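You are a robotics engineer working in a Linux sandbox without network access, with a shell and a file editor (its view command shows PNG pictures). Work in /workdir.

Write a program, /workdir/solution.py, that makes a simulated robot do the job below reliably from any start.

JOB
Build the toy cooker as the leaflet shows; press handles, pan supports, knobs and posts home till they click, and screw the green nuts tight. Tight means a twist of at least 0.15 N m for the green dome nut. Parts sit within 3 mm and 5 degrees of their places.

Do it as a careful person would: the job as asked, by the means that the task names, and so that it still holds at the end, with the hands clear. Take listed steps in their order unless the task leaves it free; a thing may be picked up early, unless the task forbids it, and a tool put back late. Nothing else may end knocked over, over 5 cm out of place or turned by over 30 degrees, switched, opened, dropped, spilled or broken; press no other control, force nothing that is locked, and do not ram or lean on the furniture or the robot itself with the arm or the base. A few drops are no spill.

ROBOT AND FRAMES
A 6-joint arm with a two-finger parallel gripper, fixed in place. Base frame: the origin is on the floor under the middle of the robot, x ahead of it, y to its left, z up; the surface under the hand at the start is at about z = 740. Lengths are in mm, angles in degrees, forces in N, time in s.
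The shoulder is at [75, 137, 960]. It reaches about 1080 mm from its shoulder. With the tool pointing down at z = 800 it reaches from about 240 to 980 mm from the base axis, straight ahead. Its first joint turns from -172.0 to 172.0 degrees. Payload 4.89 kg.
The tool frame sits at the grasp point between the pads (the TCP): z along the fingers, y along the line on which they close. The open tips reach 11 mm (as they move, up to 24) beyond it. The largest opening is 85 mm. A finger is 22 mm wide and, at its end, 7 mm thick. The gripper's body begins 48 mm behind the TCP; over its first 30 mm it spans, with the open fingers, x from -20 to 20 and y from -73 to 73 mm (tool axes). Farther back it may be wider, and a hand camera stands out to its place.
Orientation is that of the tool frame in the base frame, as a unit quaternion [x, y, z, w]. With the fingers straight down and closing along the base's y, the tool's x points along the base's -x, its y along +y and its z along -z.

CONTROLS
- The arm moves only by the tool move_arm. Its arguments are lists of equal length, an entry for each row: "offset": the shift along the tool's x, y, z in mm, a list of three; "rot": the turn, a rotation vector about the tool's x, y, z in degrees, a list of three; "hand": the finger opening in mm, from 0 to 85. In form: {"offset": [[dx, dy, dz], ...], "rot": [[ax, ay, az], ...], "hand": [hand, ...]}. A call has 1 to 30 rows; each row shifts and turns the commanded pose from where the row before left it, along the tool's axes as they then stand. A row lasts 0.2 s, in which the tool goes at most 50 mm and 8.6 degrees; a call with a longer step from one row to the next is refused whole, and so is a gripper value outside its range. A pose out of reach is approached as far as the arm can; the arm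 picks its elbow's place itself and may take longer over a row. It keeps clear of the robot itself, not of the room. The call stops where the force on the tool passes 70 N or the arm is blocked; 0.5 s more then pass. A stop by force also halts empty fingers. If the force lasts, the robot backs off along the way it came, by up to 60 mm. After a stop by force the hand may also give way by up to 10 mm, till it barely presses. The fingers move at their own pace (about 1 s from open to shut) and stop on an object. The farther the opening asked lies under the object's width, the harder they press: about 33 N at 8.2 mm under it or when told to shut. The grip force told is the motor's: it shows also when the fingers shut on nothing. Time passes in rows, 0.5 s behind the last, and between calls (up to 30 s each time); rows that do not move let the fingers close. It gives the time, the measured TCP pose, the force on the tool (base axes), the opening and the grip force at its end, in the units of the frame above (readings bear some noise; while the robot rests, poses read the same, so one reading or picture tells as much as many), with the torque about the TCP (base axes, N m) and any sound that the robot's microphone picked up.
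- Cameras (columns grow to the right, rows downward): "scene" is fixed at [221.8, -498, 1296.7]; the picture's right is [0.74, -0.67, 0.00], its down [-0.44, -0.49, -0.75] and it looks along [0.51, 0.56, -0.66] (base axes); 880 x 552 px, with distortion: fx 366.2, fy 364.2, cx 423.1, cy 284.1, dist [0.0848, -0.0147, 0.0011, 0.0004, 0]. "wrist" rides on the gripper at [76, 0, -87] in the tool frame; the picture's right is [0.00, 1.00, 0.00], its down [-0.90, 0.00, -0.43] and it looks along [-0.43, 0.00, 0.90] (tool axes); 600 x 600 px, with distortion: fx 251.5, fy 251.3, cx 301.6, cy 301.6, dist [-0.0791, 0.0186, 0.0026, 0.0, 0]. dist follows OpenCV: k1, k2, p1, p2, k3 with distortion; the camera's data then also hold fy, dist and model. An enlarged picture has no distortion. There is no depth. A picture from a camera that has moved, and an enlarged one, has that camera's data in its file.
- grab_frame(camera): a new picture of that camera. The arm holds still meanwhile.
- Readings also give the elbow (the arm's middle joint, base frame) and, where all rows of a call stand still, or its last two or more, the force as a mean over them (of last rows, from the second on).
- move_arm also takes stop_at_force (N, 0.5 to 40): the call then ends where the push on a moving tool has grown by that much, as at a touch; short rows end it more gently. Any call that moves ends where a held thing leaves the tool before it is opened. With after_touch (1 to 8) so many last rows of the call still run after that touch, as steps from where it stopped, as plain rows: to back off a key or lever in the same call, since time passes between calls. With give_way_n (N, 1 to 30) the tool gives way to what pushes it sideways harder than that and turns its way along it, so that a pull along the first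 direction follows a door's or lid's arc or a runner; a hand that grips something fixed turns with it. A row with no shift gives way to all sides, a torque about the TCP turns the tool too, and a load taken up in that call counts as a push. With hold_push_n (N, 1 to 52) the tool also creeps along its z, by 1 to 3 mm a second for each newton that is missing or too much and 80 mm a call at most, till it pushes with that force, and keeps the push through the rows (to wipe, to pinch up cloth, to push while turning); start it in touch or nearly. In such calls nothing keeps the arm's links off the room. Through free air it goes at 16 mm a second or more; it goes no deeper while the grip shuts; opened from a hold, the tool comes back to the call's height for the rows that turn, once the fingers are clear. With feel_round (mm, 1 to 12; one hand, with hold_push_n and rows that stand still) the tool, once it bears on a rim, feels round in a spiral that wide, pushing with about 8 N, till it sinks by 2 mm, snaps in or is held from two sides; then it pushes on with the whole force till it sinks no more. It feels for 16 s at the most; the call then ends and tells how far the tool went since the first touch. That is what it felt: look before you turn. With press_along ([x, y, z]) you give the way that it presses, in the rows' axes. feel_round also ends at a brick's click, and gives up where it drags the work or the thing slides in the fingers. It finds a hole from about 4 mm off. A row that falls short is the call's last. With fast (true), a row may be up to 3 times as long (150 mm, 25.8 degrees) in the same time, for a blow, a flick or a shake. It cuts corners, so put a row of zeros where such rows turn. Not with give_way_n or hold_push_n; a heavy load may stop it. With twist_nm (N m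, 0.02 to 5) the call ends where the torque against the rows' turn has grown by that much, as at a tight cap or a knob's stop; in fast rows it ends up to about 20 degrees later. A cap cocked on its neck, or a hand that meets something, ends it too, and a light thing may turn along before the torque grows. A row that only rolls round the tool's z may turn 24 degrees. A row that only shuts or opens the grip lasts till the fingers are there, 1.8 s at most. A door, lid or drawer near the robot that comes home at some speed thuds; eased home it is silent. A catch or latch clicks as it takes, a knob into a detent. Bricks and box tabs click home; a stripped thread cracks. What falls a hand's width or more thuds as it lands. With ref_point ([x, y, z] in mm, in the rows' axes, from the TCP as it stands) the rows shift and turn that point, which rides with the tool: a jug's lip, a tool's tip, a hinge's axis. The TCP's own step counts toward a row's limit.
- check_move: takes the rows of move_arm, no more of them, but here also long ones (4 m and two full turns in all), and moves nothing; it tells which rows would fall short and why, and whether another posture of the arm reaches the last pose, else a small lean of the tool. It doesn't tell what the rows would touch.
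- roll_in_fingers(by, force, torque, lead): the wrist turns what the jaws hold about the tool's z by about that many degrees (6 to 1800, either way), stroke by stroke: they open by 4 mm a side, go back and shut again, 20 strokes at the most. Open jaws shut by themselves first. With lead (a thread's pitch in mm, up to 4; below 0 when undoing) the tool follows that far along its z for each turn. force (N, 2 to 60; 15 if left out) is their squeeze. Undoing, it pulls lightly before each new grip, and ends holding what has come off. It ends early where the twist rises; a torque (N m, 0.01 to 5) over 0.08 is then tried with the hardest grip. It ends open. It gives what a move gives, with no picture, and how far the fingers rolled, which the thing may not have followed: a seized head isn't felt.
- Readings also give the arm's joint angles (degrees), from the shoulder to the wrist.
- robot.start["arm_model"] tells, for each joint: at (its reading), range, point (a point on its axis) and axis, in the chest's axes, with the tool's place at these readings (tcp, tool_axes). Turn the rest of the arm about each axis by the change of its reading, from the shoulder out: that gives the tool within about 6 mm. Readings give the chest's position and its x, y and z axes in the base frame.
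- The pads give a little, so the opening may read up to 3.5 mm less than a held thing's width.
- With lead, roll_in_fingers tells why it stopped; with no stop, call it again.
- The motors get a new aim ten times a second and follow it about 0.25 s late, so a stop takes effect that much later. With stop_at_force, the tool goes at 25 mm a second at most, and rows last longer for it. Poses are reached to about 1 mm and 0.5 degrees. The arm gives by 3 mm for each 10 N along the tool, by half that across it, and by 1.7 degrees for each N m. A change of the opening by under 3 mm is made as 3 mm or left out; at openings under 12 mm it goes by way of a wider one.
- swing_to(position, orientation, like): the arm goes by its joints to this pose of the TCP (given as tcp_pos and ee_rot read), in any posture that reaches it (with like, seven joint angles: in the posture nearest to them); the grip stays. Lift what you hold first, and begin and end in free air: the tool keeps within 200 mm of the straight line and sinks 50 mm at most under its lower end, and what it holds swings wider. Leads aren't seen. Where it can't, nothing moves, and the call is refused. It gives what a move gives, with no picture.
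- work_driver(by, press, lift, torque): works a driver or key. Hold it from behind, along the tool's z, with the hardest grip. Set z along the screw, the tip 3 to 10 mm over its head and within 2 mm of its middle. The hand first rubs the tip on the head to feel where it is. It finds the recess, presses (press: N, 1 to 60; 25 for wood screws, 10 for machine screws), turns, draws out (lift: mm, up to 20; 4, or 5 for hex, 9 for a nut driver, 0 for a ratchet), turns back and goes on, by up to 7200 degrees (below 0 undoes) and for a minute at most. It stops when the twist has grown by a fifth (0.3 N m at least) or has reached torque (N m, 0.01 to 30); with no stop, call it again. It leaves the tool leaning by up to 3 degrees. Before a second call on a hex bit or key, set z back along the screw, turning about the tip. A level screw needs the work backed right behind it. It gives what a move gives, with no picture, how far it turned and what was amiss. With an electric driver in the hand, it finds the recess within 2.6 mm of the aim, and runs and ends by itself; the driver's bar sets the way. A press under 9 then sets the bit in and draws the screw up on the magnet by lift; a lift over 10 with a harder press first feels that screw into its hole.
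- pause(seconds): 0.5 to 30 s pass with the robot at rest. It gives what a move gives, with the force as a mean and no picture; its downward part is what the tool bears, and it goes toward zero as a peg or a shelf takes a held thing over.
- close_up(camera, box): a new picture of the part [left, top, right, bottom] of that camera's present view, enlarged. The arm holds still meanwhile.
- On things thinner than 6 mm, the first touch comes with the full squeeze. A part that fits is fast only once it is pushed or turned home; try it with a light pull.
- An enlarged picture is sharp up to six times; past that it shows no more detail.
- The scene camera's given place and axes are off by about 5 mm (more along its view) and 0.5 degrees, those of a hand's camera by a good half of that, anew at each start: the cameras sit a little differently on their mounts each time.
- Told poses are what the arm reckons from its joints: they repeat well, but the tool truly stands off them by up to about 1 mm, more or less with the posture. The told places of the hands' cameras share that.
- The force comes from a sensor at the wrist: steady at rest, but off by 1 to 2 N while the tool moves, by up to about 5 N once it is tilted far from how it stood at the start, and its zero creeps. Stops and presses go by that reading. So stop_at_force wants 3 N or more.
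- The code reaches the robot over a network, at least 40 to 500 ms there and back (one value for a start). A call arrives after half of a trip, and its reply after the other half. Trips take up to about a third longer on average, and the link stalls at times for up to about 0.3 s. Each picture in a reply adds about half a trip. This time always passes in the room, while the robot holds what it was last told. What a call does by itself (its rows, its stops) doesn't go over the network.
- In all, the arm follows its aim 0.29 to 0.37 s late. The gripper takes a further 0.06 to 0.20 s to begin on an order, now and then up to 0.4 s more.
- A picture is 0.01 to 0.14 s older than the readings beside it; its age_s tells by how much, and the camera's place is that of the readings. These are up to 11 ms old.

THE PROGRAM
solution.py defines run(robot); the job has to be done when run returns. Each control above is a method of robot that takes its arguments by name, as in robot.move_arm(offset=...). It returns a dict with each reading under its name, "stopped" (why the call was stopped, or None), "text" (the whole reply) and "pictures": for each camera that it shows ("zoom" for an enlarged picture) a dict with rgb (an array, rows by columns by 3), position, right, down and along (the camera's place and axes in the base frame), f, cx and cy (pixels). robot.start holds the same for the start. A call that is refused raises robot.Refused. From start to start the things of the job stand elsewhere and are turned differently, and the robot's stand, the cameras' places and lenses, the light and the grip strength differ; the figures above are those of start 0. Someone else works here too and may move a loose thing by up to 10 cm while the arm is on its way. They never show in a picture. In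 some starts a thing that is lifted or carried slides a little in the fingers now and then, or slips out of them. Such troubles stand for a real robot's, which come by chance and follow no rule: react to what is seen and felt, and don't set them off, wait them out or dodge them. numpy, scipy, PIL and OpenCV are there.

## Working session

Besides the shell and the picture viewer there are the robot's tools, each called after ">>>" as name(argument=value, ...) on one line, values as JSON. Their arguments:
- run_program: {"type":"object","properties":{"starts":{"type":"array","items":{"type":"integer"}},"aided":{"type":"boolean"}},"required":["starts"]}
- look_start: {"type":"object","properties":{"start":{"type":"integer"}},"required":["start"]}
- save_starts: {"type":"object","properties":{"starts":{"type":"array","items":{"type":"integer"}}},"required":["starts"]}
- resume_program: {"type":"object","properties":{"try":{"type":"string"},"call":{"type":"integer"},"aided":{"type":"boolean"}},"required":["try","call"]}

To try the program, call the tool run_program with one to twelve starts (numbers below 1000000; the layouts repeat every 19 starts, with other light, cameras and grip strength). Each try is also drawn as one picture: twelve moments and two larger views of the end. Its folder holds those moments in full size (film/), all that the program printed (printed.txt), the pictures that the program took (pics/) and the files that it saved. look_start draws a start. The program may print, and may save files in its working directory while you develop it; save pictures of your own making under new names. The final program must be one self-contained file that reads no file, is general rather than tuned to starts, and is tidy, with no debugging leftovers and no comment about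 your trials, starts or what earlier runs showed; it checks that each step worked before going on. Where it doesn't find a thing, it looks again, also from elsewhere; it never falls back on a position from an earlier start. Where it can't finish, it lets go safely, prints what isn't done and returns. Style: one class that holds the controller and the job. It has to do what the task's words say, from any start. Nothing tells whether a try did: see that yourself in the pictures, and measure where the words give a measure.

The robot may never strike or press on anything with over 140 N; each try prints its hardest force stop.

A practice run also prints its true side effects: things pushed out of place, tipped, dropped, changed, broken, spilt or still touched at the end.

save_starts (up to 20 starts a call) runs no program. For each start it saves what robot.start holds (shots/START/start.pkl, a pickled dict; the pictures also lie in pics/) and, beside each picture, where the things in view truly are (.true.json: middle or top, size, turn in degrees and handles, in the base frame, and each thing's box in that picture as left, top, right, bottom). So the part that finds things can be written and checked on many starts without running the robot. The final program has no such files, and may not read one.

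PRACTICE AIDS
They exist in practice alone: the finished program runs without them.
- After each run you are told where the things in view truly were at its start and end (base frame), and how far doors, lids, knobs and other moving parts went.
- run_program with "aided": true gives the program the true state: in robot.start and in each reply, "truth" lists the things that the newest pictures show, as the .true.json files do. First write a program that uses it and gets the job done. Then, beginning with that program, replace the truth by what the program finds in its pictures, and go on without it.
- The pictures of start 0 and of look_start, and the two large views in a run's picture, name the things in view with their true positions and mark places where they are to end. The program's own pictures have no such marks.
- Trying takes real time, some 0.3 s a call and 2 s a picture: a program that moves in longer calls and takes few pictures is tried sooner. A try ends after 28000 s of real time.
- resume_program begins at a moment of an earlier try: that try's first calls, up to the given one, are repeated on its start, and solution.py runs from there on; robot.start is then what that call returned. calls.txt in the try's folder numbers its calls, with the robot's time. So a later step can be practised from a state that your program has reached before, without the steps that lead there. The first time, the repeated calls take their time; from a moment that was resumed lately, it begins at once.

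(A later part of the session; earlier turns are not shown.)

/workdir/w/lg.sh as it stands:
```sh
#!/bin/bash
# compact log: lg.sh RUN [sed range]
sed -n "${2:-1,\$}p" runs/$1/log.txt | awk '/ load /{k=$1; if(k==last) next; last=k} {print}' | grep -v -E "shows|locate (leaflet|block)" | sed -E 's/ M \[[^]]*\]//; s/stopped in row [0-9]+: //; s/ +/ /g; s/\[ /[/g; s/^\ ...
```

```bash
cd /workdir; cat src/40_vision*
```

```text
    # --------------------------------------------------------------------------------- pictures

    @staticmethod
    def told_camera(picture):
        T = pose(*picture["position"])
        axes = np.array([picture["right"], picture["down"], picture["along"]]).T
        T[:3, :3] = Rotation.from_matrix(axes).as_matrix()
        return T

    def view_of(self, picture):
        """A hand camera picture without distortion, with its colours against the table's."""
        rgb = np.asarray(picture["rgb"], np.float32)
        K = np.array([[picture["f"], 0, picture["cx"]],
                      [0, picture.get("fy", picture["f"]), picture["cy"]], [0, 0, 1]])
        if np.any(picture.get("dist", 0)):
            rgb = cv2.undistort(rgb, K, np.asarray(picture["dist"], float))
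        rgb = cv2.GaussianBlur(rgb, (0, 0), 0.7)
        log = np.log(rgb + 12)
        tint = np.dstack([log[..., 0] - log[..., 1], log[..., 2] - log[..., 1], log.mean(2)])
        view = SimpleNamespace(rgb=rgb, tint=tint - self.table_colour, K=K, told=self.told_camera(picture),
                               opening=self.now["grip_width"], load=self.held)
        self.mounts.append(inverse(self.tool()) @ view.told)
        first = self.mounts[0]
        self.mount = first @ twist(np.mean([untwist(inverse(first) @ M) for M in self.mounts], 0))
        return view

    def wide_view(self):
        return self.view_of(self.robot.grab_frame(camera="wrist")["pictures"]["wrist"])

    def close_view(self, points, margin):
        """An enlarged picture that holds these points and so many mm round them."""
        lens = self.lens
        local = carry(inverse(self.tool() @ self.mount @ self.mount_error), points)
        local[:, 2] = np.maximum(local[:, 2], 20)
        ray = np.clip(local[:, :2] / local[:, 2:], -1.4, 1.4)
        r2 = (ray ** 2).sum(1, keepdims=True)
        uv = ray * (1 + lens["dist"][0] * r2 + lens["dist"][1] * r2 ** 2) * lens["f"]
        uv += lens["cx"], lens["cy"]
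        pad, size = margin * lens["f"] / local[:, 2:], lens["rgb"].shape[0]
        low, high = np.clip((uv - pad).min(0), 0, size), np.clip((uv + pad).max(0), 0, size)
        side = int(np.clip((high - low).max(), size / 6, size))
        if side > 0.85 * size:
            return self.wide_view()
        left, top = np.clip((low + high - side) / 2, 0, size - side).astype(int).tolist()
        reply = self.robot.close_up(camera="wrist", box=[left, top, left + side, top + side])
        return self.view_of(reply["pictures"]["zoom"])

    def camera(self, view):
        return view.told @ self.mount_error

    def tool_in(self, view):
        return view.told @ inverse(self.mount)

    def project(self, view, points):
        local = carry(inverse(self.camera(view)), points)
        return (local @ view.K.T)[..., :2] / np.maximum(local[..., 2:], 5)

    def silhouette(self, view, T, shape, shrink=1):
        """The pixels that a shape fills, in a picture made smaller by a factor."""
        mask = np.zeros(np.array(view.rgb.shape[:2]) // shrink, np.uint8)
        to_camera = inverse(self.camera(view)) @ T
        for solid in shape:
            local = carry(to_camera, solid.corners)
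            local = local[local[:, 2] > 5]
            if len(local) > 2:
                uv = (local @ view.K.T)[:, :2] / local[:, 2:] / shrink
                cv2.fillConvexPoly(mask, cv2.convexHull(np.round(uv * 4).astype(np.int32)), 1, shift=2)
        return mask

    def cover(self, view, bodies=(), load=True):
        """The pixels that the hand, its load and these (pose, shape) pairs may fill."""
        tool = self.tool_in(view)
        bodies = [(tool, hand_shape(view.opening)[:6]), *bodies]
        if load and view.load:
            bodies.append((tool @ view.load.pose, KINDS[view.load.name].shape))
        mask = np.max([self.silhouette(view, T, shape) for T, shape in bodies], axis=0)
        grow = 2 * int(view.K[0, 0] / 250 + 1) + 1
        return cv2.dilate(mask, np.ones((grow, grow), np.uint8)) > 0

    def maskers(self, paint, z, ignore=()):
        """The known solids that may hide something at the level z, or be taken for its paint."""
        alike = ("white", "steel") if paint in ("white", "steel") else (paint,)
        return [(t.pose, [s for s in bulk(t.name) if s.paint in alike or t.name == "panel"
                          or carry(t.pose, s.corners)[:, 2].max() > z]) for t in self.others(*ignore)]

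    def hidden(self, eye, points, ignore=()):
        """Which of the points the known things hide from an eye."""
        ray = eye - points
        starts = points + 2.5 * ray / np.linalg.norm(ray, axis=1, keepdims=True)
        hidden = np.zeros(len(points), bool)
        for thing in self.others(*ignore):
            heights = carry(inverse(thing.pose), np.r_[[eye], starts]) @ self.FACES.T
            faces = self.faces(thing.name) + 1
            faces = faces[~(heights.min(0) > faces).any(1)]
            rise = (heights[0] - heights[1:])[:, None] + 1e-9
            t = (faces - heights[1:, None]) / rise
            enter = np.where(rise < 0, t, 0).max(2, initial=0)
            hidden |= (enter < np.where(rise > 0, t, 1).min(2, initial=1)).any(1)
        return hidden

    @staticmethod
    def painted(view, paint):
        return PAINTS[paint][0](*np.moveaxis(view.tint, 2, 0))

    # -------------------------------------------------------------- finding things, to a few mm

    def plan_view(self, views, paint, z, corner, size, step, hidden=()):
        """A map of the level z from above: the share of the pictures that show a paint there."""
        x, y = np.meshgrid(*[corner[i] + step * np.arange(int(size[i] / step)) for i in (0, 1)])
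        grid = np.dstack([x, y, np.full(x.shape, z)])
        total, weights = np.zeros(x.shape), np.full(x.shape, 1e-6)
        for view in views:
            uv = self.project(view, grid).astype(np.float32)
            layers = np.dstack([self.painted(view, paint), ~self.cover(view, hidden)]).astype(np.float32)
            seen = cv2.remap(layers, uv, None, cv2.INTER_LINEAR)
            ray = grid - self.camera(view)[:3, 3]
            weight = seen[..., 1] * (ray[..., 2] ** 2 / (ray ** 2).sum(2)) ** 5
            total += weight * seen[..., 0]
            weights += weight
        return (total / weights).astype(np.float32)

    @staticmethod
    def template(name, T, step):
        """What a thing looks like on the map: plus where it is, minus round it."""
        shape = [s for s in KINDS[name].shape if not s.mark or s.mark * T[2, 2] > 0.5]
        if name == "leaflet":
            shape = solids("white", box(0, 40, -210, 210, 0, 0))
        band = 20 if name in ("body", "leaflet", "block") else 9
        flat = [carry(T, s.corners)[:, :2] / step for s in shape]
        half = (np.abs(np.concatenate(flat)).max(0) + band / step + 1).astype(int)
        layers = np.zeros((3, 2 * half[1] + 1, 2 * half[0] + 1), np.uint8)
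        for solid, corners in zip(shape, flat):
            layer = 0 if solid.paint == KINDS[name].paint else 1 if solid.paint in ("hole", "any") else 2
            hull = cv2.convexHull(np.round((corners + half) * 8).astype(np.int32))
            cv2.fillConvexPoly(layers[layer], hull, 1, shift=3)
        own, holes, other = layers > 0
        outside = ndimage.distance_transform_edt(~(own | other)) * step
        minus = holes | ((outside > band / 3) & (outside <= band))
        plus = own & ~holes
        if name == "leaflet":
            ahead = np.moveaxis(np.indices(own.shape)[::-1], 0, 2) - half
            minus &= ahead @ T[:2, 0] * step < 20
        return (plus / plus.sum() - minus / minus.sum()).astype(np.float32)

    def spot(self, views, name, rests, most, level=0.0, region=None, ignore=()):
        """The likeliest places of a kind of thing that lies in one of these ways, so high over the
        table: (score, pose) pairs."""
        what = KINDS[name]
        corner, size = region or self.table_region()
        step = 4.0 if what.span > 200 else 2.0
        top = carry(rests[0].pose, what.corners)[:, 2].max()
        z = self.table_z + level + {"body": 60, "leaflet": 0, "sink": 26}.get(name, 0.65 * top)
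        chart = self.plan_view(views, what.paint, z, corner, size, step,
                               self.maskers(what.paint, self.table_z + level + 4, ignore))
        rows, columns = np.indices(chart.shape)
        spots = np.dstack([corner[0] + columns * step, corner[1] + rows * step, 0 * rows])
        chart *= self.on_table(spots, -40 if name in ("body", "leaflet") else 8)
        options = []
        for rest in rests:
            turn = what.turn if abs(rest.pose[2, 2]) > 0.9 else 360
            yaws = np.arange(0, turn or 1, 3 if what.span > 200 else 7.5)
            if name == "leaflet":
                yaws = yaw_of(self.table.pose) + np.arange(-30, 31, 2)
            options += [pose(yaw=yaw) @ rest.pose for yaw in yaws]
        best, choice = np.full(chart.shape, -1, np.float32), np.zeros(chart.shape, int)
        for i, T in enumerate(options):
            score = cv2.filter2D(chart, -1, self.template(name, T, step), borderType=cv2.BORDER_CONSTANT)
            choice[score > best] = i
            best = np.maximum(best, score)
        best = cv2.GaussianBlur(best, (0, 0), 1.0)
        found = []
        while len(found) < most and best.max() > 0.15:
            row, column = np.unravel_index(best.argmax(), best.shape)
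            place = pose(*spots[row, column, :2], self.table_z + level)
            found.append((float(best[row, column]), place @ options[choice[row, column]]))
            cv2.circle(best, (int(column), int(row)), int(max(0.6 * what.span, 25) / step), -1, -1)
        return found

    # ------------------------------------------------- fitting outlines, to a fraction of a mm

    def outline(self, view, shape, T, cover, ignore):
        """Points on the visible outline of a shape: where they are on it, their pixels, the
        outward normals there and the numbers of their paints."""
        eye, to_camera = self.camera(view)[:3, 3], inverse(self.camera(view)) @ T
        height = carry(inverse(T), eye)[2]
        shape = [s for s in shape if s.mark * (height - s.corners[:, 2].mean()) >= 0]
        pixels = [self.project(view, carry(T, s.corners)).astype(np.float32) for s in shape]
        hulls = [cv2.convexHull(p, returnPoints=False)[:, 0] for p in pixels]
        sides = []
        for p, hull in zip(pixels, hulls):
            edge = p[np.roll(hull, -1)] - p[hull]
            length = np.linalg.norm(edge, axis=1) + 1e-6
            sides.append((p[hull], length, edge[:, ::-1] * [1, -1] / length[:, None]))
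        found = [np.zeros((0, 8))]
        for k, (solid, hull, (_, length, normals)) in enumerate(zip(shape, hulls, sides)):
            run = np.r_[0, np.cumsum(length)]
            at = np.linspace(0, run[-1], int(np.clip(run[-1] / 4, 8, 500)), endpoint=False) + 0.3
            i = np.clip(np.searchsorted(run, at) - 1, 0, len(hull) - 1)
            t = np.clip((at - run[i]) / length[i], 0, 1)[:, None]
            a, b = solid.corners[hull[i]], solid.corners[np.roll(hull, -1)[i]]
            depth = [np.maximum(carry(to_camera, c)[:, 2:], 5) for c in (a, b)]
            points = a + (b - a) * t * depth[0] / (t * depth[0] + (1 - t) * depth[1])
            uv = self.project(view, carry(T, points))
            keep = np.all((uv > 5) & (uv < np.array(cover.shape[::-1]) - 6), axis=1)
            keep[keep] = ~cover[uv[keep, 1].astype(int), uv[keep, 0].astype(int)]
            for m, (start, _, out) in enumerate(sides):
                if m != k and not solid.mark and not shape[m].mark:
                    beyond = (uv @ out.T - (start * out).sum(1)).max(1)
                    keep &= beyond > (0.5 if m < k else -0.5)
            paint = np.full(len(uv), list(PAINTS).index(solid.paint))
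            found.append(np.c_[points, uv, normals[i], paint][keep])
        found = np.concatenate(found)
        found = found[~self.hidden(eye, carry(T, found[:, :3]), ignore)]
        return found[:, :3], found[:, 3:5], found[:, 5:7], found[:, 7].astype(int)

    @staticmethod
    def edges(view, uv, normals, paints, reach):
        """How far along each normal the nearest fitting edge lies, and whether there is one.
        Where a thing is seen against its own colour, any sharp edge fits."""
        s, row = np.arange(-reach - 3, reach + 3.01, 0.5), np.arange(len(uv))
        xy = (uv[:, None] + normals[:, None] * s[None, :, None]).astype(np.float32)
        rgb, tint = (cv2.remap(image, xy, None, cv2.INTER_LINEAR, borderMode=cv2.BORDER_REPLICATE)
                     for image in (view.rgb, view.tint))
        slope = np.linalg.norm(ndimage.gaussian_filter1d(rgb, 1.5, axis=1, order=1), axis=2)
        colour = np.einsum("psc,pkc->psk", tint, CHANGES[paints])
        drop = -9 * ndimage.gaussian_filter1d(colour, 3, axis=1, order=1).min(2)
        alike = np.array([bears(*tint[:, -1].T) for bears, _ in PAINTS.values()])[paints, row]
        drop = np.where(alike[:, None] & (slope > 1.2), np.maximum(drop, 0.3), drop)
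        strength = slope * np.clip(drop, 0, 0.6)
        peaks = (strength >= np.roll(strength, 1, 1)) & (strength >= np.roll(strength, -1, 1))
        k = np.argmax(strength * peaks * np.exp(-(s / reach) ** 2) * (abs(s) <= reach), axis=1)
        k = np.clip(k, 1, len(s) - 2)
        a, b, c = strength[row, k - 1], strength[row, k], strength[row, k + 1]
        offset = s[k] + np.clip(0.25 * (a - c) / np.minimum(a - 2 * b + c, -1e-6), -0.5, 0.5)
        return offset, (abs(s[k]) <= reach) & (drop[row, k] > 0.15) & (slope[row, k] > 0.7)

    def fit(self, views, name, T, spread, reaches, ignore=(), axes=None):
        """Moves a thing till its outline lies on the pictures' edges. spread tells how far it may
        be off along and about the axes (0: not at all), reaches how far to look for edges. Gives
        the pose, the share of the outline that was found (in the level direction where it is
        least), found less missed points as worth, and both together as merit."""
        frame = shifted(np.eye(4), carry(T, KINDS[name].middle)) if axes is None else axes
        free = np.flatnonzero(spread)
        stiffness = np.r_[np.asarray(spread, float)[free], 0.15] ** -2
        local, v = inverse(frame) @ T, np.zeros(6)
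        covers = [self.cover(view, load=axes is None) for view in views]
        for reach in np.repeat(reaches, 2):
            T = frame @ twist(v) @ local
            nudged = [frame @ twist(v + 0.01 * np.eye(6)[i]) @ local for i in free]
            rows = [np.zeros((0, len(free) + 4))]
            for view, cover in zip(views, covers):
                points, uv, normals, paints = self.outline(view, KINDS[name].shape, T, cover, ignore)
                if len(points):
                    scale = view.K[0, 0] / np.median(carry(inverse(self.camera(view)) @ T, points)[:, 2])
                    pixels = np.clip(reach * scale, 2, 80)
                    offset, good = self.edges(view, uv, normals, paints, pixels)
                    slopes = [((self.project(view, carry(S, points)) - uv) * normals).sum(1) / 0.01
                              for S in nudged]
                    rows.append(np.column_stack([good, offset, np.full(len(uv), pixels), *slopes,
                                                 np.full(len(uv), scale)]))
            data = np.concatenate(rows)
            good, offset, pixels, J = data[:, 0] > 0, data[:, 1], data[:, 2], data[:, 3:]
            if good.sum() < 12:
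                return SimpleNamespace(pose=T, share=0.0, worth=-len(good), merit=-len(good), points=len(good))
            change = np.zeros(len(stiffness))
            for _ in range(6):
                weight = 0.05 * good / (1 + ((offset - J @ change) / np.maximum(pixels / 4, 0.7)) ** 2) ** 2
                change = np.linalg.solve((J.T * weight) @ J + np.diag(stiffness),
                                         (J.T * weight) @ offset - np.r_[v[free], 0] * stiffness)
            v[free] += change[:-1]
        found = good & (abs(offset - J @ change) < 0.7 * pixels)
        sway = J[:, :2] / J[:, -1:]
        shares = np.linalg.eigvals(np.linalg.solve(sway.T @ sway + 0.3 * np.eye(2), sway[found].T @ sway[found]))
        share, worth = float(shares.real.min()), int(2 * found.sum() - len(found))
        return SimpleNamespace(pose=frame @ twist(v) @ local, share=share, worth=worth,
                               merit=worth + share * len(found), points=len(found))
```

```bash
cd /workdir; grep -n -E "nut" runs/025_start88/log.txt | cut -c1-200 | head -30; echo; grep -n -E "nut" runs/025_start82/log.txt | cut -c1-200 | head -30; cat w/at.py w/h.py w/rec.py
```

```text
20:[26 52] nut [0.81, 0.8] [([469.0, -115.0], 0, 1.72), ([441.0, -405.0], 0, 1.65)]
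38:[52 118] shows nut 0.87 689
39:[52 118] shows nut 0.9 823
60:[86 190] shows nut 0.86 1179
61:[86 190] shows nut 0.9 750
101:[158 374] shows nut 0.84 824
102:[158 374] shows nut 0.91 918
134:[232 537] shows nut 0.87 686
135:[232 537] shows nut 0.9 817
162:[283 648] shows nut 0.87 1168
163:[283 648] shows nut 0.91 760
179:[320 731] shows nut 0.83 837
180:[320 731] shows nut 0.92 920
221:[414 965] shows nut 0.87 692
222:[414 965] shows nut 0.91 833
275:[530 1204] shows nut 0.88 1162
276:[530 1204] shows nut 0.91 768
338:[648 1443] ===== 14 nut
339:[651 1454] look nut [ 1.29 -0.57  0.    0.    0.    0.18] share 1.00 194 194
340:[656 1463] grip nut lean 0 skew 0 off [-0.13  0.   -0.37] width 25.7 force 39.0 [-0.7, 1.1, 0.5]
341:[659 1470] DROPPED carry nut [ 669.79 -204.57  899.5 ]
346:[674 1496] shows nut 0.84 833
347:[674 1496] seek nut [(0.5, [670.0, -205.0, 900.0])]
348:[682 1514] examine nut [(0.06, -564, 0.98)]
349:[685 1524] look nut [ 0.61 -0.41  0.    0.    0.   -0.58] share 1.00 196 196
350:[689 1532] grip nut lean 0 skew 0 off [ 0.07 -0.   -0.87] width 25.7 force 39.6 [-0.5, 0.4, 0.2]
351:[693 1541] load nut [-0.6 -0.1  1.4  0.1 -0.2  0. ] 0.78 118 174
352:[693 1541] load nut [ 0.  -0.2  0.5 -0.  -0.1  0.1] 0.73 114 174
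353:[693 1541] load nut [-0.  -0.1  0.6  0.1 -0.2  0.1] 0.73 111 173
354:[693 1541] load nut [-0.  -0.1  0.5  0.1 -2.2  0. ] 0.76 120 174

20:[26 53] nut [0.85, 0.8] [([531.0, -412.0], 0, 1.77), ([430.0, 69.0], 0, 1.57)]
38:[53 123] shows nut 0.93 636
39:[53 123] shows nut 0.85 1277
90:[143 329] shows nut 0.94 582
91:[143 329] shows nut 0.89 747
146:[232 571] shows nut 0.93 674
147:[232 571] shows nut 0.88 893
188:[284 716] shows nut 0.91 632
189:[284 716] shows nut 0.86 1256
204:[311 783] shows nut 0.92 589
205:[311 783] shows nut 0.89 735
223:[347 864] shows nut 0.92 671
224:[347 864] shows nut 0.89 874
240:[378 938] shows nut 0.93 638
241:[378 938] shows nut 0.86 1249
288:[465 1148] shows nut 0.92 596
289:[465 1148] shows nut 0.9 745
303:[502 1249] shows nut 0.92 682
304:[502 1249] shows nut 0.87 890
316:[526 1305] shows nut 0.93 633
317:[526 1305] shows nut 0.85 1256
327:[540 1334] shows nut 0.9 611
328:[540 1334] shows nut 0.87 750
340:[554 1362] shows nut 0.91 692
341:[554 1362] shows nut 0.88 879
353:[579 1423] shows nut 0.91 636
354:[579 1423] shows nut 0.85 1262
381:[639 1566] shows nut 0.91 600
382:[639 1566] shows nut 0.87 738
441:[771 1852] shows nut 0.94 680
# python3 w/at.py size cols run:from:to:x,y,z ... : the best hand-camera picture of a point in a range of calls
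exec(open('w/h.py').read())
import os
size=int(sys.argv[1]); ims=[]
for a in sys.argv[3:]:
    run,lo,hi,p=a.split(':'); p=np.array(eval(p),float); c=[]
    for f in glob.glob(f'runs/{run}/pics/*.json'):
        n=int(os.path.basename(f).split('_')[0])
        if 'scene' in f or 'true' in f or not int(lo)<=n<=int(hi): continue
        j=json.load(open(f)); d=p-j['position']; z=d@j['along']
        if z<20: continue
        u,v=j['cx']+j['f']*(d@j['right'])/z,j['cy']+j['f']*(d@j['down'])/z
        if 60<u<540 and 60<v<430: c.append((min(j['f']/z,3)-z/400,f,u,v,j['f']/z,n))
    if not c: print('none',a); continue
    _,f,u,v,s,n=max(c); r=95*s
    im=Image.open(f[:-4]+'png').convert('RGB').crop((int(u-r),int(v-r),int(u+r),int(v+r))).resize((size,size),Image.BICUBIC)
    im=np.array(im,float); im=np.clip(im*170/np.percentile(im,92),0,255).astype(np.uint8)
    cv2.putText(im,f"{run[4:]} {n}",(4,16),0,.5,(0,255,255),1); ims.append(im)
sheet(ims,int(sys.argv[2]))
import sys,glob,json,pickle,time
from PIL import Image
for f in ('10_head','20_shapes'): exec(compile(open(f'src/{f}.py').read(),f,'exec'))
_src=''.join(open(f).read() for f in sorted(glob.glob('src/[3-8]0_*.py'))); open('/tmp/cls.py','w').write(_src); exec(compile(_src,'/tmp/cls.py','exec'))
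_t=open('src/dev_tail.py').read(); exec(_t[_t.index('def pack'):_t.index('def checkpoint')])
np.set_printoptions(precision=2, suppress=True, linewidth=170)
def loadpic(f):
    j=json.load(open(f[:-3]+'json')); j['rgb']=np.array(Image.open(f).convert('RGB')); return j
def make(s):
    st=pickle.load(open(f'shots/{s%19}/start.pkl','rb'))
    return CookerBuilder(SimpleNamespace(start=st))
def asview(b,f,w=85.2):
    j=loadpic(f); T=b.told_camera(j)@inverse(b.mount)
    b.now=dict(tcp_pos=T[:3,3],ee_rot=Rotation.from_matrix(T[:3,:3]).as_quat(),grip_width=w)
    return b.view_of(j)
CookerBuilder.debug=lambda s,*a: print(*a)
CookerBuilder.record=lambda s,*a: None
NM={'toy cooker body':'body','toy sink':'sink','toy spout':'spout','toy hob ring':'ring','tiled back panel':'panel','blue top rail':'rail','red tap handle':'red handle','blue tap handle':'blue handle','toy pan support':'support','toy cooker knob':'knob','grooved post':'post','green dome nut':'nut'}
def draw(b,v,things=None):
    im=np.clip(v.rgb,0,255).astype(np.uint8).copy()
    for t in (things or b.things):
        for s in KINDS[t.name].shape:
            c=carry(t.pose,s.corners)
            if (carry(inverse(b.camera(v)),c)[:,2]<5).any(): continue
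            h=cv2.convexHull(np.round(b.project(v,c)*8).astype(np.int32)); cv2.polylines(im,[h],True,(255,0,255),1,cv2.LINE_AA,3)
    return im
def old_state(b,d):
    """loads a state of the first source version"""
    b.__dict__.update({k:v for k,v in d.items() if k not in('things','held')}); b.things=[]; b.held=None
    for t in d['things']:
        x=b.thing(t.name,t.pose); b.things.append(x)
        if getattr(t,'built',False):
            x.host=b.find('body'); x.seat=min((s for n,s in STEPS if n==t.name),key=lambda s:apart(x.host.pose@s,t.pose)[0])
    for x in b.things:
        if x.name in('post','panel') and x.seat is None: x.host=b.find('block')
def sheet(ims,cols,out='w/a.png'):
    while len(ims)%cols: ims.append(ims[0]*0)
    Image.fromarray(np.vstack([np.hstack(ims[i:i+cols]) for i in range(0,len(ims),cols)])).save(out)
IDX={}
def picfile(run,told,K):
    if run not in IDX: IDX[run]=[(f[:-4]+'png',json.load(open(f))) for f in glob.glob(f'runs/{run}/pics/*.json') if 'scene' not in f]
    return min(IDX[run],key=lambda x:np.abs(np.array(x[1]['position'])-told[:3,3]).sum()+abs(x[1]['f']-K[0,0]))[0]
def overlay(b,v,name,T,size=400,col=(255,0,255),ignore=(),load=True):
    im=np.clip(v.rgb*(150/np.percentile(v.rgb,90)),0,255).astype(np.uint8); k=size/600; im=cv2.resize(im,(size,size),interpolation=cv2.INTER_AREA if k<1 else cv2.INTER_CUBIC)
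    P,uv,n,c=b.outline(v,KINDS[name].shape,T,b.cover(v,load=load),ignore)
    for p in uv: cv2.circle(im,tuple(np.round(((p+.5)*k-.5)*8).astype(int)),4,col,-1,cv2.LINE_AA,3)
    return im
# python3 w/rec.py RUNS tags names|calls [cols size] : overlays of the recorded fits
exec(open('w/h.py').read())
def records(run):
    f=open(f'runs/{run}/rec.pkl','rb')
    while True:
        try: yield pickle.load(f)
        except EOFError: return
def restore(b,run,r):
    unpack(b,r['state']); m=b.mount; vs=[]
    for v in r['views']:
        b.mounts=[m]*20; b.mount=m
        vs.append(asview(b,picfile(run,v['told'],v['K']),v['opening']))
    b.mount=m
    return vs
def own(b,r):
    return [t for t in b.things if t.name==r['name'] and apart(t.pose,r['before'])[0]<9]
if __name__=='__main__':
    b=make(0); ims=[]; size=int(sys.argv[5]) if len(sys.argv)>5 else 400
    for run in sys.argv[1].split(','):
      for r in records(run):
        if (sys.argv[2]=='all' or r['tag'] in sys.argv[2].split(',')) and (sys.argv[3]=='all' or r['name'].split()[-1] in sys.argv[3].split(',') or str(r['call']) in sys.argv[3].split(',')):
          for v in restore(b,run,r):
            im=overlay(b,v,r['name'],r['after'],size,ignore=own(b,r),load=r['tag']!='load')
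            cv2.putText(im,f"{run[4:]} {r['call']} {r['tag']}",(4,16),0,.5,(0,255,255),1); ims.append(im)
    print(len(ims)); cols=int(sys.argv[4]) if len(sys.argv)>4 else 4
    sheet(ims[:cols*(1500//size)],cols)
```

```bash
cd /workdir; cat src/20_shapes*
```

```text
# ---------------------------------------------------------------------------------------- shapes

def box(x0, x1, y0, y1, z0, z1):
    return np.array(list(itertools.product((x0, x1), (y0, y1), (z0, z1))), float)


def slab(length, width, z0, z1, x=0.0, y=0.0):
    return box(x - length / 2, x + length / 2, y - width / 2, y + width / 2, z0, z1)


def lathe(profile, x=0.0, y=0.0, sides=36):
    a = np.arange(sides) * 2 * np.pi / sides
    return np.concatenate([np.c_[x + r * np.cos(a), y + r * np.sin(a), np.full(sides, z)]
                           for r, z in profile])


def rounded(length, width, radius, z):
    ring = lathe([(radius, z)], sides=32) @ pose(yaw=5.6)[:3, :3]
    return ring + np.sign(ring) * [length / 2 - radius, width / 2 - radius, 0]


def tube(path, radius):
    ball = lathe([(radius * np.cos(a), radius * np.sin(a)) for a in np.linspace(-1.4, 1.4, 9)],
                 sides=16)
    return [np.r_[ball + a, ball + b] for a, b in zip(path, path[1:])]


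def solids(paint, *corner_sets, mark=0):
    """A mark is a flat patch, such as a dot or the mouth of a hole, that faces up (1) or down (-1)."""
    return [SimpleNamespace(corners=c, paint=paint, mark=mark) for c in corner_sets]


def bore(radius, z, mark):
    return solids("hole", lathe([(radius, z)]), mark=mark)


def through(radius, height, x=0.0):
    return (solids("any", lathe([(radius, height)], x), mark=1)
            + solids("any", lathe([(radius, 0)], x), mark=-1))


def spout_shape():
    quarter = np.linspace(0, np.pi / 2, 4)
    path = np.array([(0, 0, 29)]
                    + [(0, -13 * (1 - np.cos(a)), 40 + 13 * np.sin(a)) for a in quarter]
                    + [(0, -26.3 - 8 * np.sin(a), 45 + 8 * np.cos(a)) for a in quarter])
    return (solids("wood", slab(11.5, 11.5, -15, 0))
            + solids("steel", lathe([(10.3, 0), (10.8, 0.5), (10.8, 3), (9.3, 8)]),
                     lathe([(9.3, 1), (9.3, 29), (8.3, 30)]),
                     lathe([(4.9, 36.7), (4.9, 45)], y=-34.3), *tube(path, 5.2)))


PEGS = solids("wood", *[lathe([(4, 0), (4, 8.6), (2.7, 10)], x, y, 16)
                        for x, y in ((-128, 25), (-42, 25), (33, -62), (108, -62))],
              *[lathe(profile, x, 12, 20) for x in (33, 108)
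                for profile in ([(7, 0), (7, 8), (5.5, 9.5)], [(4, 9), (4, 17.2), (2.7, 18.5)])])


def body_shape():
    dots = [lathe([(0.87 + 0.28 * i, 0)], x + 19.8 * np.cos(a), -62 + 19.8 * np.sin(a), sides=12)
            for x in (33, 108) for i, a in enumerate(np.radians(222 - 44 * np.arange(7)))]
    holes = [slab(82.8, 55.9, 0, 0, -85, -35), slab(12.6, 12.6, 0, 0, -85, 25),
             slab(16.6, 12.6, 0, 0, -132, 78), slab(16.6, 12.6, 0, 0, 132, 78)]
    return (solids("white", slab(300, 190, -18, 0), mark=1) + solids("hole", *holes, mark=1)
            + solids("red", *dots, mark=1) + PEGS)


def finger_tip(opening):
    """How far the finger tips reach beyond the TCP."""
    return 11.0 + 0.935 * (np.sqrt(57.15 ** 2 - (opening / 2 - 4.9) ** 2) - 43.04)


def hand_shape(opening):
    """Fingers, links and palm, which the hand camera sees, then the housings behind them."""
    tip, half = finger_tip(opening), opening / 2
    pad = np.r_[box(-11, 11, half, half + 7, tip, tip),
                box(-11, 11, half, half + 13, tip - 20, tip - 38)]
    links = np.r_[box(-14, 14, half + 4, half + 22, tip - 38, tip - 38),
                  box(-20, 20, half + 2, half + 32, tip - 54, tip - 62),
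                  box(-20, 20, 10, 45 + 0.65 * half, -75, -75)]
    return solids("dark", pad, pad * [1, -1, 1], links, links * [1, -1, 1],
                  box(-20, 20, -40, 40, -48, -78), lathe([(40, -78), (40, -200)], sides=12),
                  box(-62, 62, -20, 20, -85, -135),
                  carry(pose(76, 0, -87, pitch=-25.5), box(-18, 18, -20, 20, -32, 0)))


def grip(width, floor, yaw, lean=0.0, at=0.0, ahead=0.0, cost=0.0, skew=0.0, turn=0.0, tilt=0.0):
    """A way to hold a thing that lies on a level face. The tool leans about the line on which the
    fingers close, with the pads' lowest corner at the height floor, at a place along the thing's
    x and so far ahead of it. If the fingers come askew (approach), they swing the thing into line
    (pose) as they close. turn is how far the thing is turned over before it is laid down. A thing
    that is round about its x also lets the tool tilt about that."""
    side = np.sign(lean)
    T = (pose(z=width / 2, roll=tilt)
         @ pose(ahead + side * 11 * (1 - abs(lean) / 45), 0, floor - width / 2, pitch=180 + lean)
         @ pose(11 * side, 0, -finger_tip(width - 2)))
    span = (width + 22 * abs(np.sin(np.radians(skew)))) / np.cos(np.radians(skew))
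    return SimpleNamespace(pose=pose(at, yaw=yaw) @ T, approach=pose(at, yaw=yaw + skew) @ T,
                           width=width, ajar=min(max(span + 14, 24), 85), lean=lean, skew=skew,
                           turn=turn * side, cost=cost)


LEANS = (0, -12, 12, -21, 21, -28, 28, -34, 34, -42, 42)
ANY_YAW = range(0, 360, 15)


def grips(width, floor, yaws=(0, 180), leans=LEANS, at=0.0, ahead=0.0, cost=0.0, skews=(0,), tilts=(0,)):
    return [grip(width, floor, yaw, lean, at, ahead, cost + abs(lean) / 2 + abs(skew) / 3, skew, tilt=tilt)
            for lean, yaw, skew, tilt in itertools.product(leans, yaws, skews, tilts)]


def tipping(width, reach, yaws=(0,), floor=2.0):
    """Grips for turning a thing over by a right angle. The fingers point, up to reach, toward the
    side that is to go down, and lean the other way when it is down."""
    found = []
    for side, lean, cost in ((1, 45, 0), (1, 52, 1), (-1, 45, 1), (-1, 36, 2), (1, 58, 3)):
        ahead = 22 * np.cos(np.radians(lean)) - reach - 11 * (1 - lean / 45)
        found += [grip(width, floor, yaw + 90 * (side + 1), side * lean, 0, side * ahead, cost, turn=90)
                  for yaw in yaws]
    return found


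def toppling(width, floor, yaws, turn):
    """Grips for turning a thing so far past its edge that it sinks onto its other face."""
    return [grip(width, floor, yaw, lean, turn=turn) for lean in (-48, 61) for yaw in yaws]


def cramped(holds):
    """The same grips for tight places: less open, off the thing's middle and higher up."""
    found = []
    for hold, ahead, up in itertools.product(holds, (0, -6, 6), (0, 6)):
        level = np.cross(hold.pose[:3, 1], UP)
        T = shifted(hold.pose, ahead * level + up * UP)
        if not hold.skew:
            found.append(SimpleNamespace(**dict(vars(hold), pose=T, approach=T, ajar=hold.width + 8,
                                                cost=hold.cost / 3 + abs(ahead) / 2 + up / 2)))
    return found


def lying(T, holds=(), tips=(), spares=()):
    """A way in which a thing rests, with the grips for it. If it has to be turned over before it
    can go to its seat, tips are the grips for that. Spares only serve to get it into the open."""
    return SimpleNamespace(pose=T, holds=holds, tips=tips, spares=spares)


def round_rests(radius, height, flat=True):
    """Upright, on its side and, if it has a flat top, upside down."""
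    width = 2 * radius
    rests = [lying(np.eye(4), grips(width, 3, ANY_YAW)),
             lying(pose(z=radius, pitch=-90), grips(width, radius - 8, at=-6, skews=(0, -15, 15)),
                   tipping(width, -2, floor=max(radius - 15, 2)),
                   grips(height, radius - 9, (90, 270), at=-height / 2))]
    if flat:
        rests.append(lying(pose(z=height, roll=180), rests[0].holds,
                           tipping(width, radius - 2, ANY_YAW)))
    return rests


def kind(shape, paint, turn, rests=(lying(np.eye(4)),), entry=0.0, clicks=False, count=1, flip=0.0):
    """turn: the smallest turn that leaves it looking the same (0 if round); entry: how far over
    its seat it first meets it; flip: its height, if it is the same upside down."""
    corners = np.concatenate([s.corners for s in shape])
    twins = [pose(yaw=yaw) for yaw in range(0, 360, turn or 2)]
    twins += [T @ pose(z=flip, roll=180) for T in twins if flip]
    return SimpleNamespace(shape=shape, paint=paint, turn=turn, rests=rests, entry=entry,
                           clicks=clicks, count=count, twins=np.array(twins), corners=corners,
                           middle=(corners.min(0) + corners.max(0)) / 2, span=np.ptp(corners, axis=0).max(),
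                           radius=np.linalg.norm(corners, axis=1).max() + 10)


HANDLE = lathe([(11.9, 0), (11.9, 15), (11.1, 17.2), (9, 18)])
DOME = [(12.9, 0)] + [(12.9 * np.cos(a), 12 + 13.5 * np.sin(a)) for a in np.linspace(0, 1.5, 7)]
SPOUT_GRIPS = (tipping(18.6, -5) + grips(18.6, 2, at=-16, cost=8, skews=(0, -15, 15))
               + grips(20, 2, at=-6, cost=9, skews=(-28, 28, -42, 42))
               + grips(20, 5.5, at=-10, cost=11, skews=(-12, 12, -24, 24, -36, 36), tilts=(-12, 12)))
SUPPORT_GRIPS = (grips(30, 3, range(45, 360, 90), (0,)) + grips(57.6, 2.5, range(0, 360, 90), cost=6)
                 + grips(21.4, 7, range(45, 360, 90), (-34, 34, -40, 40), cost=12))
ARM_GRIPS = [g for yaw in range(0, 360, 90) for ahead in (-27, 27)
             for g in grips(5.6, 3, (yaw,), ahead=ahead, cost=10)]
RAIL_GRIPS = (grips(34, 2, ahead=-20)
              + [g for x in (-115, -70, 70, 115) for g in grips(34, 2, at=x, cost=abs(x) / 10)])
KINDS = {
    "body": kind(body_shape(), "white", 360, [lying(pose(z=60))]),
    "leaflet": kind(solids("white", carry(pose(pitch=-64), box(0, 297, -210, 210, 0, 0)), mark=1),
                    "white", 360),
    "block": kind(solids("wood", slab(270, 90, 0, 20))
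                  + solids("hole", slab(13.8, 13.8, 20, 20, 90, -25), mark=1), "wood", 360),
    "rail": kind(solids("blue", slab(300, 34, 0, 10)) + through(3.6, 10, -132) + through(3.6, 10, 132),
                 "blue", 180, [lying(np.eye(4), RAIL_GRIPS)], entry=18, flip=10),
    "ring": kind(solids("red", lathe([(28, 0), (28, 9.2), (27.2, 10)])) + through(7.6, 10),
                 "red", 0, round_rests(28, 10, False), entry=18.5, count=2, flip=10),
    "sink": kind(solids("steel", np.r_[rounded(84.6, 57.8, 8.5, 32), rounded(84.6, 57.8, 8.5, 30),
                                       rounded(74.5, 52, 8, 0)]) + bore(7.2, 5, 1), "steel", 180,
                 [lying(np.eye(4), grips(57.8, 22, skews=(0, -15, 15))),
                  lying(pose(z=32, roll=180), grips(57.8, 2), toppling(57.8, 2, (0, 180), 119))], entry=18),
    "support": kind(solids("dark", lathe([(10.7, 0), (10.7, 11.5)]), slab(57.6, 5.6, 1, 12.8),
                           slab(5.6, 57.6, 1, 12.8)) + bore(4.3, 0, -1), "dark", 90,
                    [lying(np.eye(4), SUPPORT_GRIPS, spares=ARM_GRIPS),
                     lying(pose(z=13.4, roll=180), SUPPORT_GRIPS,
                           toppling(57.6, 2, range(0, 360, 90), 112), ARM_GRIPS)],
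                    entry=8.5, clicks=True, count=2),
    "spout": kind(spout_shape(), "steel", 360,
                  [lying(pose(z=10.9, pitch=-3, roll=5.5 * side) @ pose(roll=90 * (side - 1))
                         @ pose(pitch=-90), SPOUT_GRIPS) for side in (1, -1)], entry=15),
    "knob": kind(solids("yellow", lathe([(15, 0), (15, 15.5), (12.7, 18)])) + bore(4.3, 0, -1),
                 "yellow", 0, round_rests(14.8, 18), entry=10, clicks=True, count=2),
    "red handle": kind(solids("red", HANDLE) + bore(4.3, 0, -1), "red", 0, round_rests(12, 18),
                       entry=10, clicks=True),
    "blue handle": kind(solids("blue", HANDLE) + bore(4.3, 0, -1), "blue", 0, round_rests(12, 18),
                        entry=10, clicks=True),
    "nut": kind(solids("green", lathe(DOME)) + bore(3.3, 0, -1), "green", 0, round_rests(13, 25.5, False),
                entry=8, count=2),
    "post": kind(solids("wood", slab(22, 6.6, 0, 90, y=-6.6), slab(22, 6.6, 0, 90, y=6.6),
                        slab(12, 8, 0, 90), slab(16, 12, -15, 0))
                 + solids("stud", lathe([(3, 90), (3, 108), (2, 109)])), "wood", 180,
                 [lying(np.eye(4), grips(20, 56))]
                 + [lying(pose(z=21 - width / 2, pitch=-90) @ pose(yaw=yaw),
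                          tipping(width, -40) + grips(width, 3, at=-45, cost=8, skews=(0, -15, 15)))
                    for width, yaw in ((20, 0), (22, 90))], entry=15, clicks=True, count=2),
    "panel": kind(solids("wood", slab(250, 5, 0, 88)), "wood", 180,
                  [lying(np.eye(4), grips(5, 60, ahead=-20)), lying(pose(0, 44, 2.5, roll=90))],
                  entry=90, flip=88),
}

# The leaflet's steps: each part and its seat, from the middle of the body's top (x to the
# cooker's right, y to its back).
STEPS = (("sink", pose(-85, -35, -18)), ("spout", pose(-85, 25)),
         ("red handle", pose(-128, 25)), ("blue handle", pose(-42, 25)),
         ("ring", pose(33, 12)), ("ring", pose(108, 12)),
         ("support", pose(33, 12, 10)), ("support", pose(108, 12, 10)),
         ("knob", pose(33, -62)), ("knob", pose(108, -62)),
         ("post", pose(-132, 78)), ("post", pose(132, 78)),
         ("panel", pose(0, 78)), ("rail", pose(0, 78, 90)),
         ("nut", pose(-132, 78, 100)), ("nut", pose(132, 78, 100)))
FIXTURES = ("body", "leaflet", "block")
LOOSE = ("rail", "ring", "sink", "support", "spout", "knob", "red handle", "blue handle", "nut")
RACKED = (("post", pose(-90, -25, 20, yaw=90)), ("post", pose(0, -25, 20, yaw=90)),
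          ("panel", pose(0, 25, 4)))
NUDGES = ((0, 0), (-1.3, 0), (1.3, 0), (0, -1.1), (0, 1.1), (-2.6, 0), (2.6, 0), (-3.9, 0), (3.9, 0))

# What a thing fills beyond the shape by which it is seen.
BULK = {
    "body": solids("white", slab(300, 190, -60, 0)) + PEGS,
    "leaflet": solids("white", np.r_[KINDS["leaflet"].corners, box(150, 150, -210, 210, 0, 0)]),
    "sink": solids("steel", slab(74, 52, 0, 5), *[slab(5, 58, 0, 32, x=x) for x in (-39.5, 39.5)],
                   *[slab(84, 4, 0, 32, y=y) for y in (-27, 27)]),
}


def bulk(name):
    return BULK.get(name) or [s for s in KINDS[name].shape if not s.mark]


# Colours are taken against the table's, as log red/green, log blue/green and log brightness.
# For each paint: which pixels bear it, and the changes of colour on entering it at an edge.
PAINTS = {
    "table": (lambda r, b, v: (abs(r) < 0.09) & (b < 0.09) & (b > -0.16), [(0, 0, 0)]),
    "white": (lambda r, b, v: (r + b > 0.17) & (abs(r - b) < 0.2) & (v > -0.15), [(0.8, 0.8, 1.2)]),
    "steel": (lambda r, b, v: (r + b > 0.14) & (abs(r - b) < 0.25) & (v > -0.6),
              [(3, 3, 0), (-1, 2, 0)]),
    "stud": (lambda r, b, v: (r + b > 0.14) & (abs(r - b) < 0.25), [(3, 3, 0), (-1, 2, 0)]),
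    "dark": (lambda r, b, v: (r + b > 0.12) & (abs(r - b) < 0.3) & (v < -0.3),
             [(0.7, 0.7, -1.2), (-1.2, 0, -0.2)]),
    "hole": (lambda r, b, v: v < -1.5, [(0, 0, -2.5)]),
    "any": (lambda r, b, v: np.isfinite(v), [(0, 0, -1)]),
    "wood": (lambda r, b, v: (r > 0.16) & (r < 0.55) & (b < -0.05) & (b > -0.6), [(2, -1.5, 0)]),
    "red": (lambda r, b, v: r > 0.6, [(1.2, 0, 0)]),
    "blue": (lambda r, b, v: (b > 0.3) & (r < -0.15), [(-0.9, 1.1, 0)]),
    "yellow": (lambda r, b, v: (b < -0.6) & (r > 0.08), [(0.4, -0.9, 0)]),
    "green": (lambda r, b, v: (r < -0.2) & (b < -0.17), [(-1.3, -1.3, 0)]),
}
CHANGES = np.array([(changes[0], changes[-1]) for _, changes in PAINTS.values()])
```

```bash
cd /workdir; cat runs/025_start88/printed.txt | head; w/lg.sh 025_start88 '338,$' | head -60; echo; w/lg.sh 025_start82 '/===== 14/,$' | tail -40; python3 w/at.py 500 3 025_start88:660:800:670,-205,760 025_start82:770:1100:430,69,750 025_start82:1:30:430,69,750
```

```text
NOT DONE 15 nut
end at 1841.5 cpu 142 ['nut']
648 ===== 14 nut
651 look nut [1.29 -0.57 0. 0. 0. 0.18] share 1.00 194 194
656 grip nut lean 0 skew 0 off [-0.13 0. -0.37] width 25.7 force 39.0 [-0.7, 1.1, 0.5]
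659 DROPPED carry nut [669.79 -204.57 899.5 ]
660 SETBACK dropped
674 locate body [0.48, 0.19] [([685.8, -44.7], -84.6, 0.65, 1164), ([665.4, -46.7], 95.3, 0.23, -1317), ([668.4, -46.4], -84.
674 seek nut [(0.5, [670.0, -205.0, 900.0])]
682 examine nut [(0.06, -564, 0.98)]
685 look nut [0.61 -0.41 0. 0. 0. -0.58] share 1.00 196 196
689 grip nut lean 0 skew 0 off [0.07 -0. -0.87] width 25.7 force 39.6 [-0.5, 0.4, 0.2]
693 load nut [-0.6 -0.1 1.4 0.1 -0.2 0. ] 0.78 118 174
694 body [0.18 -0.63 0.12 0. 0. -0.11] share 0.91
699 gauged off [-3.35 -6.45 6.65 -0.09 -0.2 0.13] F [-0.7, 0.4, 0.6] w 25.7 clicks 8 
701 load nut [0.6 0. -0. -0. -0. -0. ] 0.69 77 173
704 above off [0.23 0.27 11.9 0.09 0.08 0.18] F [-0.4, 0.6, -0.4] w 25.7 clicks 8 
705 down off [0.61 0.13 6.1 0.09 0.08 0.18] F [-0.4, 0.8, 0.7] w 25.7 clicks 8 the force on
707 pushed off [0.27 0.35 6.1 -0.01 -0.13 0.18] F [2.2, 0.4, 3.0] w 25.7 clicks 8 
707 pressed off [0.27 0.35 6.1 -0.01 -0.13 0.18] F [2.2, 0.4, 3.0] w 25.7 clicks 8 
710 rolled {'stopped': None, 'tcp_pos': [750.5, 94.3, 930.1], 'grip_width': 38.4} [':', '1040.0', 'strokes:', '7']
712 rolled {'stopped': None, 'tcp_pos': [750.4, 94.2, 927.4], 'grip_width': 38.8} [':', '1040.0', 'strokes:', '7']
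714 rolled {'stopped': 'the twist at the wrist rose to the torque asked for', 'tcp_pos': [750.3, 94.0, 930.8], 'grip_width': 
716 sits nut [0.6 -0.96 1.76] share 1.00 191 191
716 ===== 15 nut
716 SETBACK the nut is not in sight
730 locate body [0.56, 0.18] [([686.2, -44.8], -84.3, 0.64, 1009), ([664.4, -47.0], 95.4, 0.2, -1575), ([671.3, -46.5], -84.9
730 seek nut []
730 SETBACK the nut is not in sight
744 locate body [0.52, 0.2] [([685.8, -45.1], -84.6, 0.56, 1004), ([665.1, -47.0], 95.3, 0.2, -1551), ([671.4, -46.5], -84.8,
744 seek nut []
744 SETBACK the nut is not in sight
758 locate body [0.54, 0.22] [([685.7, -44.9], -84.5, 0.65, 1317), ([665.6, -46.9], 95.3, 0.24, -1408), ([674.6, -46.1], -84.
758 seek nut []
758 SETBACK the nut is not in sight
772 locate body [0.53, 0.17] [([686.1, -44.8], -84.3, 0.66, 1067), ([664.9, -47.0], 95.3, 0.22, -1526), ([670.8, -46.5], -84.
772 seek nut []
772 SETBACK the nut is not in sight
774 NOT DONE

779 ===== 14 nut
782 look nut [1.07 1.33 0. 0. 0. 0.81] share 1.00 187 187
786 grip nut lean 0 skew 0 off [-0.9 -0. 0.17] width 25.5 force 26.4 [-0.5, -1.1, -0.5]
789 DROPPED carry nut [538.87 94.85 890.14]
790 SETBACK dropped
804 locate body [0.62, 0.24] [([597.4, 53.8], -90.7, 0.63, 1304), ([572.2, 54.1], 89.4, 0.19, -1361), ([578.2, 54.1], -90.6, 
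804 seek nut [(0.87, [474.0, 44.0, 753.0]), (0.83, [492.0, 60.0, 753.0]), (0.5, [539.0, 95.0, 890.0]), (0.38, [468.0, 68.0, 7
814 examine nut [(0.47, 45, 0.03), (0.67, 324, 0.46), (0.6, 139, 0.9), (0.96, 758, -0.86), (0.75, 409, 0.91), (0.76, 415, 0.9
814 found nut [484.61 47.75 763.76] rest 1 tilt 59.6 z 17.0 share 0.91 None False
817 look nut [0.31 -0.94 0. 0. 0. 0.45] share 1.00 187 187
822 grip nut lean 0 skew 0 off [0.19 -0. 0.28] width 25.9 force 28.8 [0.3, -1.2, -1.1]
826 load nut [-0.3 0.3 -0.1 0. 0.1 -0.1] 0.9 141 165
827 body [0. 0.18 -0.17 0. 0. -0.01] share 0.92
832 gauged off [6.75 -0.52 7.81 0.11 0.21 -0.55] F [-0.8, -1.3, 2.0] w 25.5 clicks 6 
834 load nut [0. 0.1 -0. 0.2 -0. -0. ] 0.74 101 165
837 above off [0.18 0.03 11.7 -0.1 0.18 -0.07] F [-0.8, -1.4, -0.5] w 25.5 clicks 6 
838 down off [0.34 -0.23 6. -0.1 0.18 -0.19] F [-0.5, -1.7, -0.3] w 25.5 clicks 6 the force on
840 pushed off [0.19 -0.67 5.3 -0.05 0.08 -0.42] F [-0.7, -2.1, 2.0] w 25.2 clicks 6 
840 pressed off [0.19 -0.67 5.3 -0.05 0.08 -0.42] F [-0.7, -2.1, 2.0] w 25.2 clicks 6 
843 rolled {'stopped': None, 'tcp_pos': [677.9, 184.7, 928.7], 'grip_width': 38.5} [':', '1050.0', 'strokes:', '7']
847 rolled {'stopped': None, 'tcp_pos': [677.4, 184.1, 926.8], 'grip_width': 38.5} [':', '1050.0', 'strokes:', '7']
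849 rolled {'stopped': 'the twist at the wrist rose to the torque asked for', 'tcp_pos': [677.5, 184.4, 930.6], 'grip_width':
851 sits nut [0.87 -1.36 1.66] share 1.00 185 185
851 ===== 15 nut
851 SETBACK no way to take the nut to its seat
865 locate body [0.62, 0.25] [([597.3, 53.8], -90.8, 0.66, 1433), ([576.6, 54.1], 89.3, 0.21, -1347), ([578.4, 54.1], -90.8, 
865 SETBACK no way to take the nut to its seat
879 locate body [0.53, 0.22] [([596.6, 53.8], -90.7, 0.69, 1323), ([576.8, 54.2], 89.1, 0.17, -1163), ([577.2, 54.1], -90.8, 
879 SETBACK no way to take the nut to its seat
893 locate body [0.61, 0.23] [([597.4, 53.8], -90.7, 0.61, 1369), ([571.6, 54.2], 89.2, 0.2, -1362), ([575.1, 54.1], -90.7, 0
893 SETBACK no way to take the nut to its seat
907 locate body [0.62, 0.24] [([597.4, 53.9], -90.8, 0.67, 1435), ([577.3, 54.1], 89.2, 0.22, -1306), ([578.8, 54.1], -90.7, 
907 SETBACK no way to take the nut to its seat
909 NOT DONE
```

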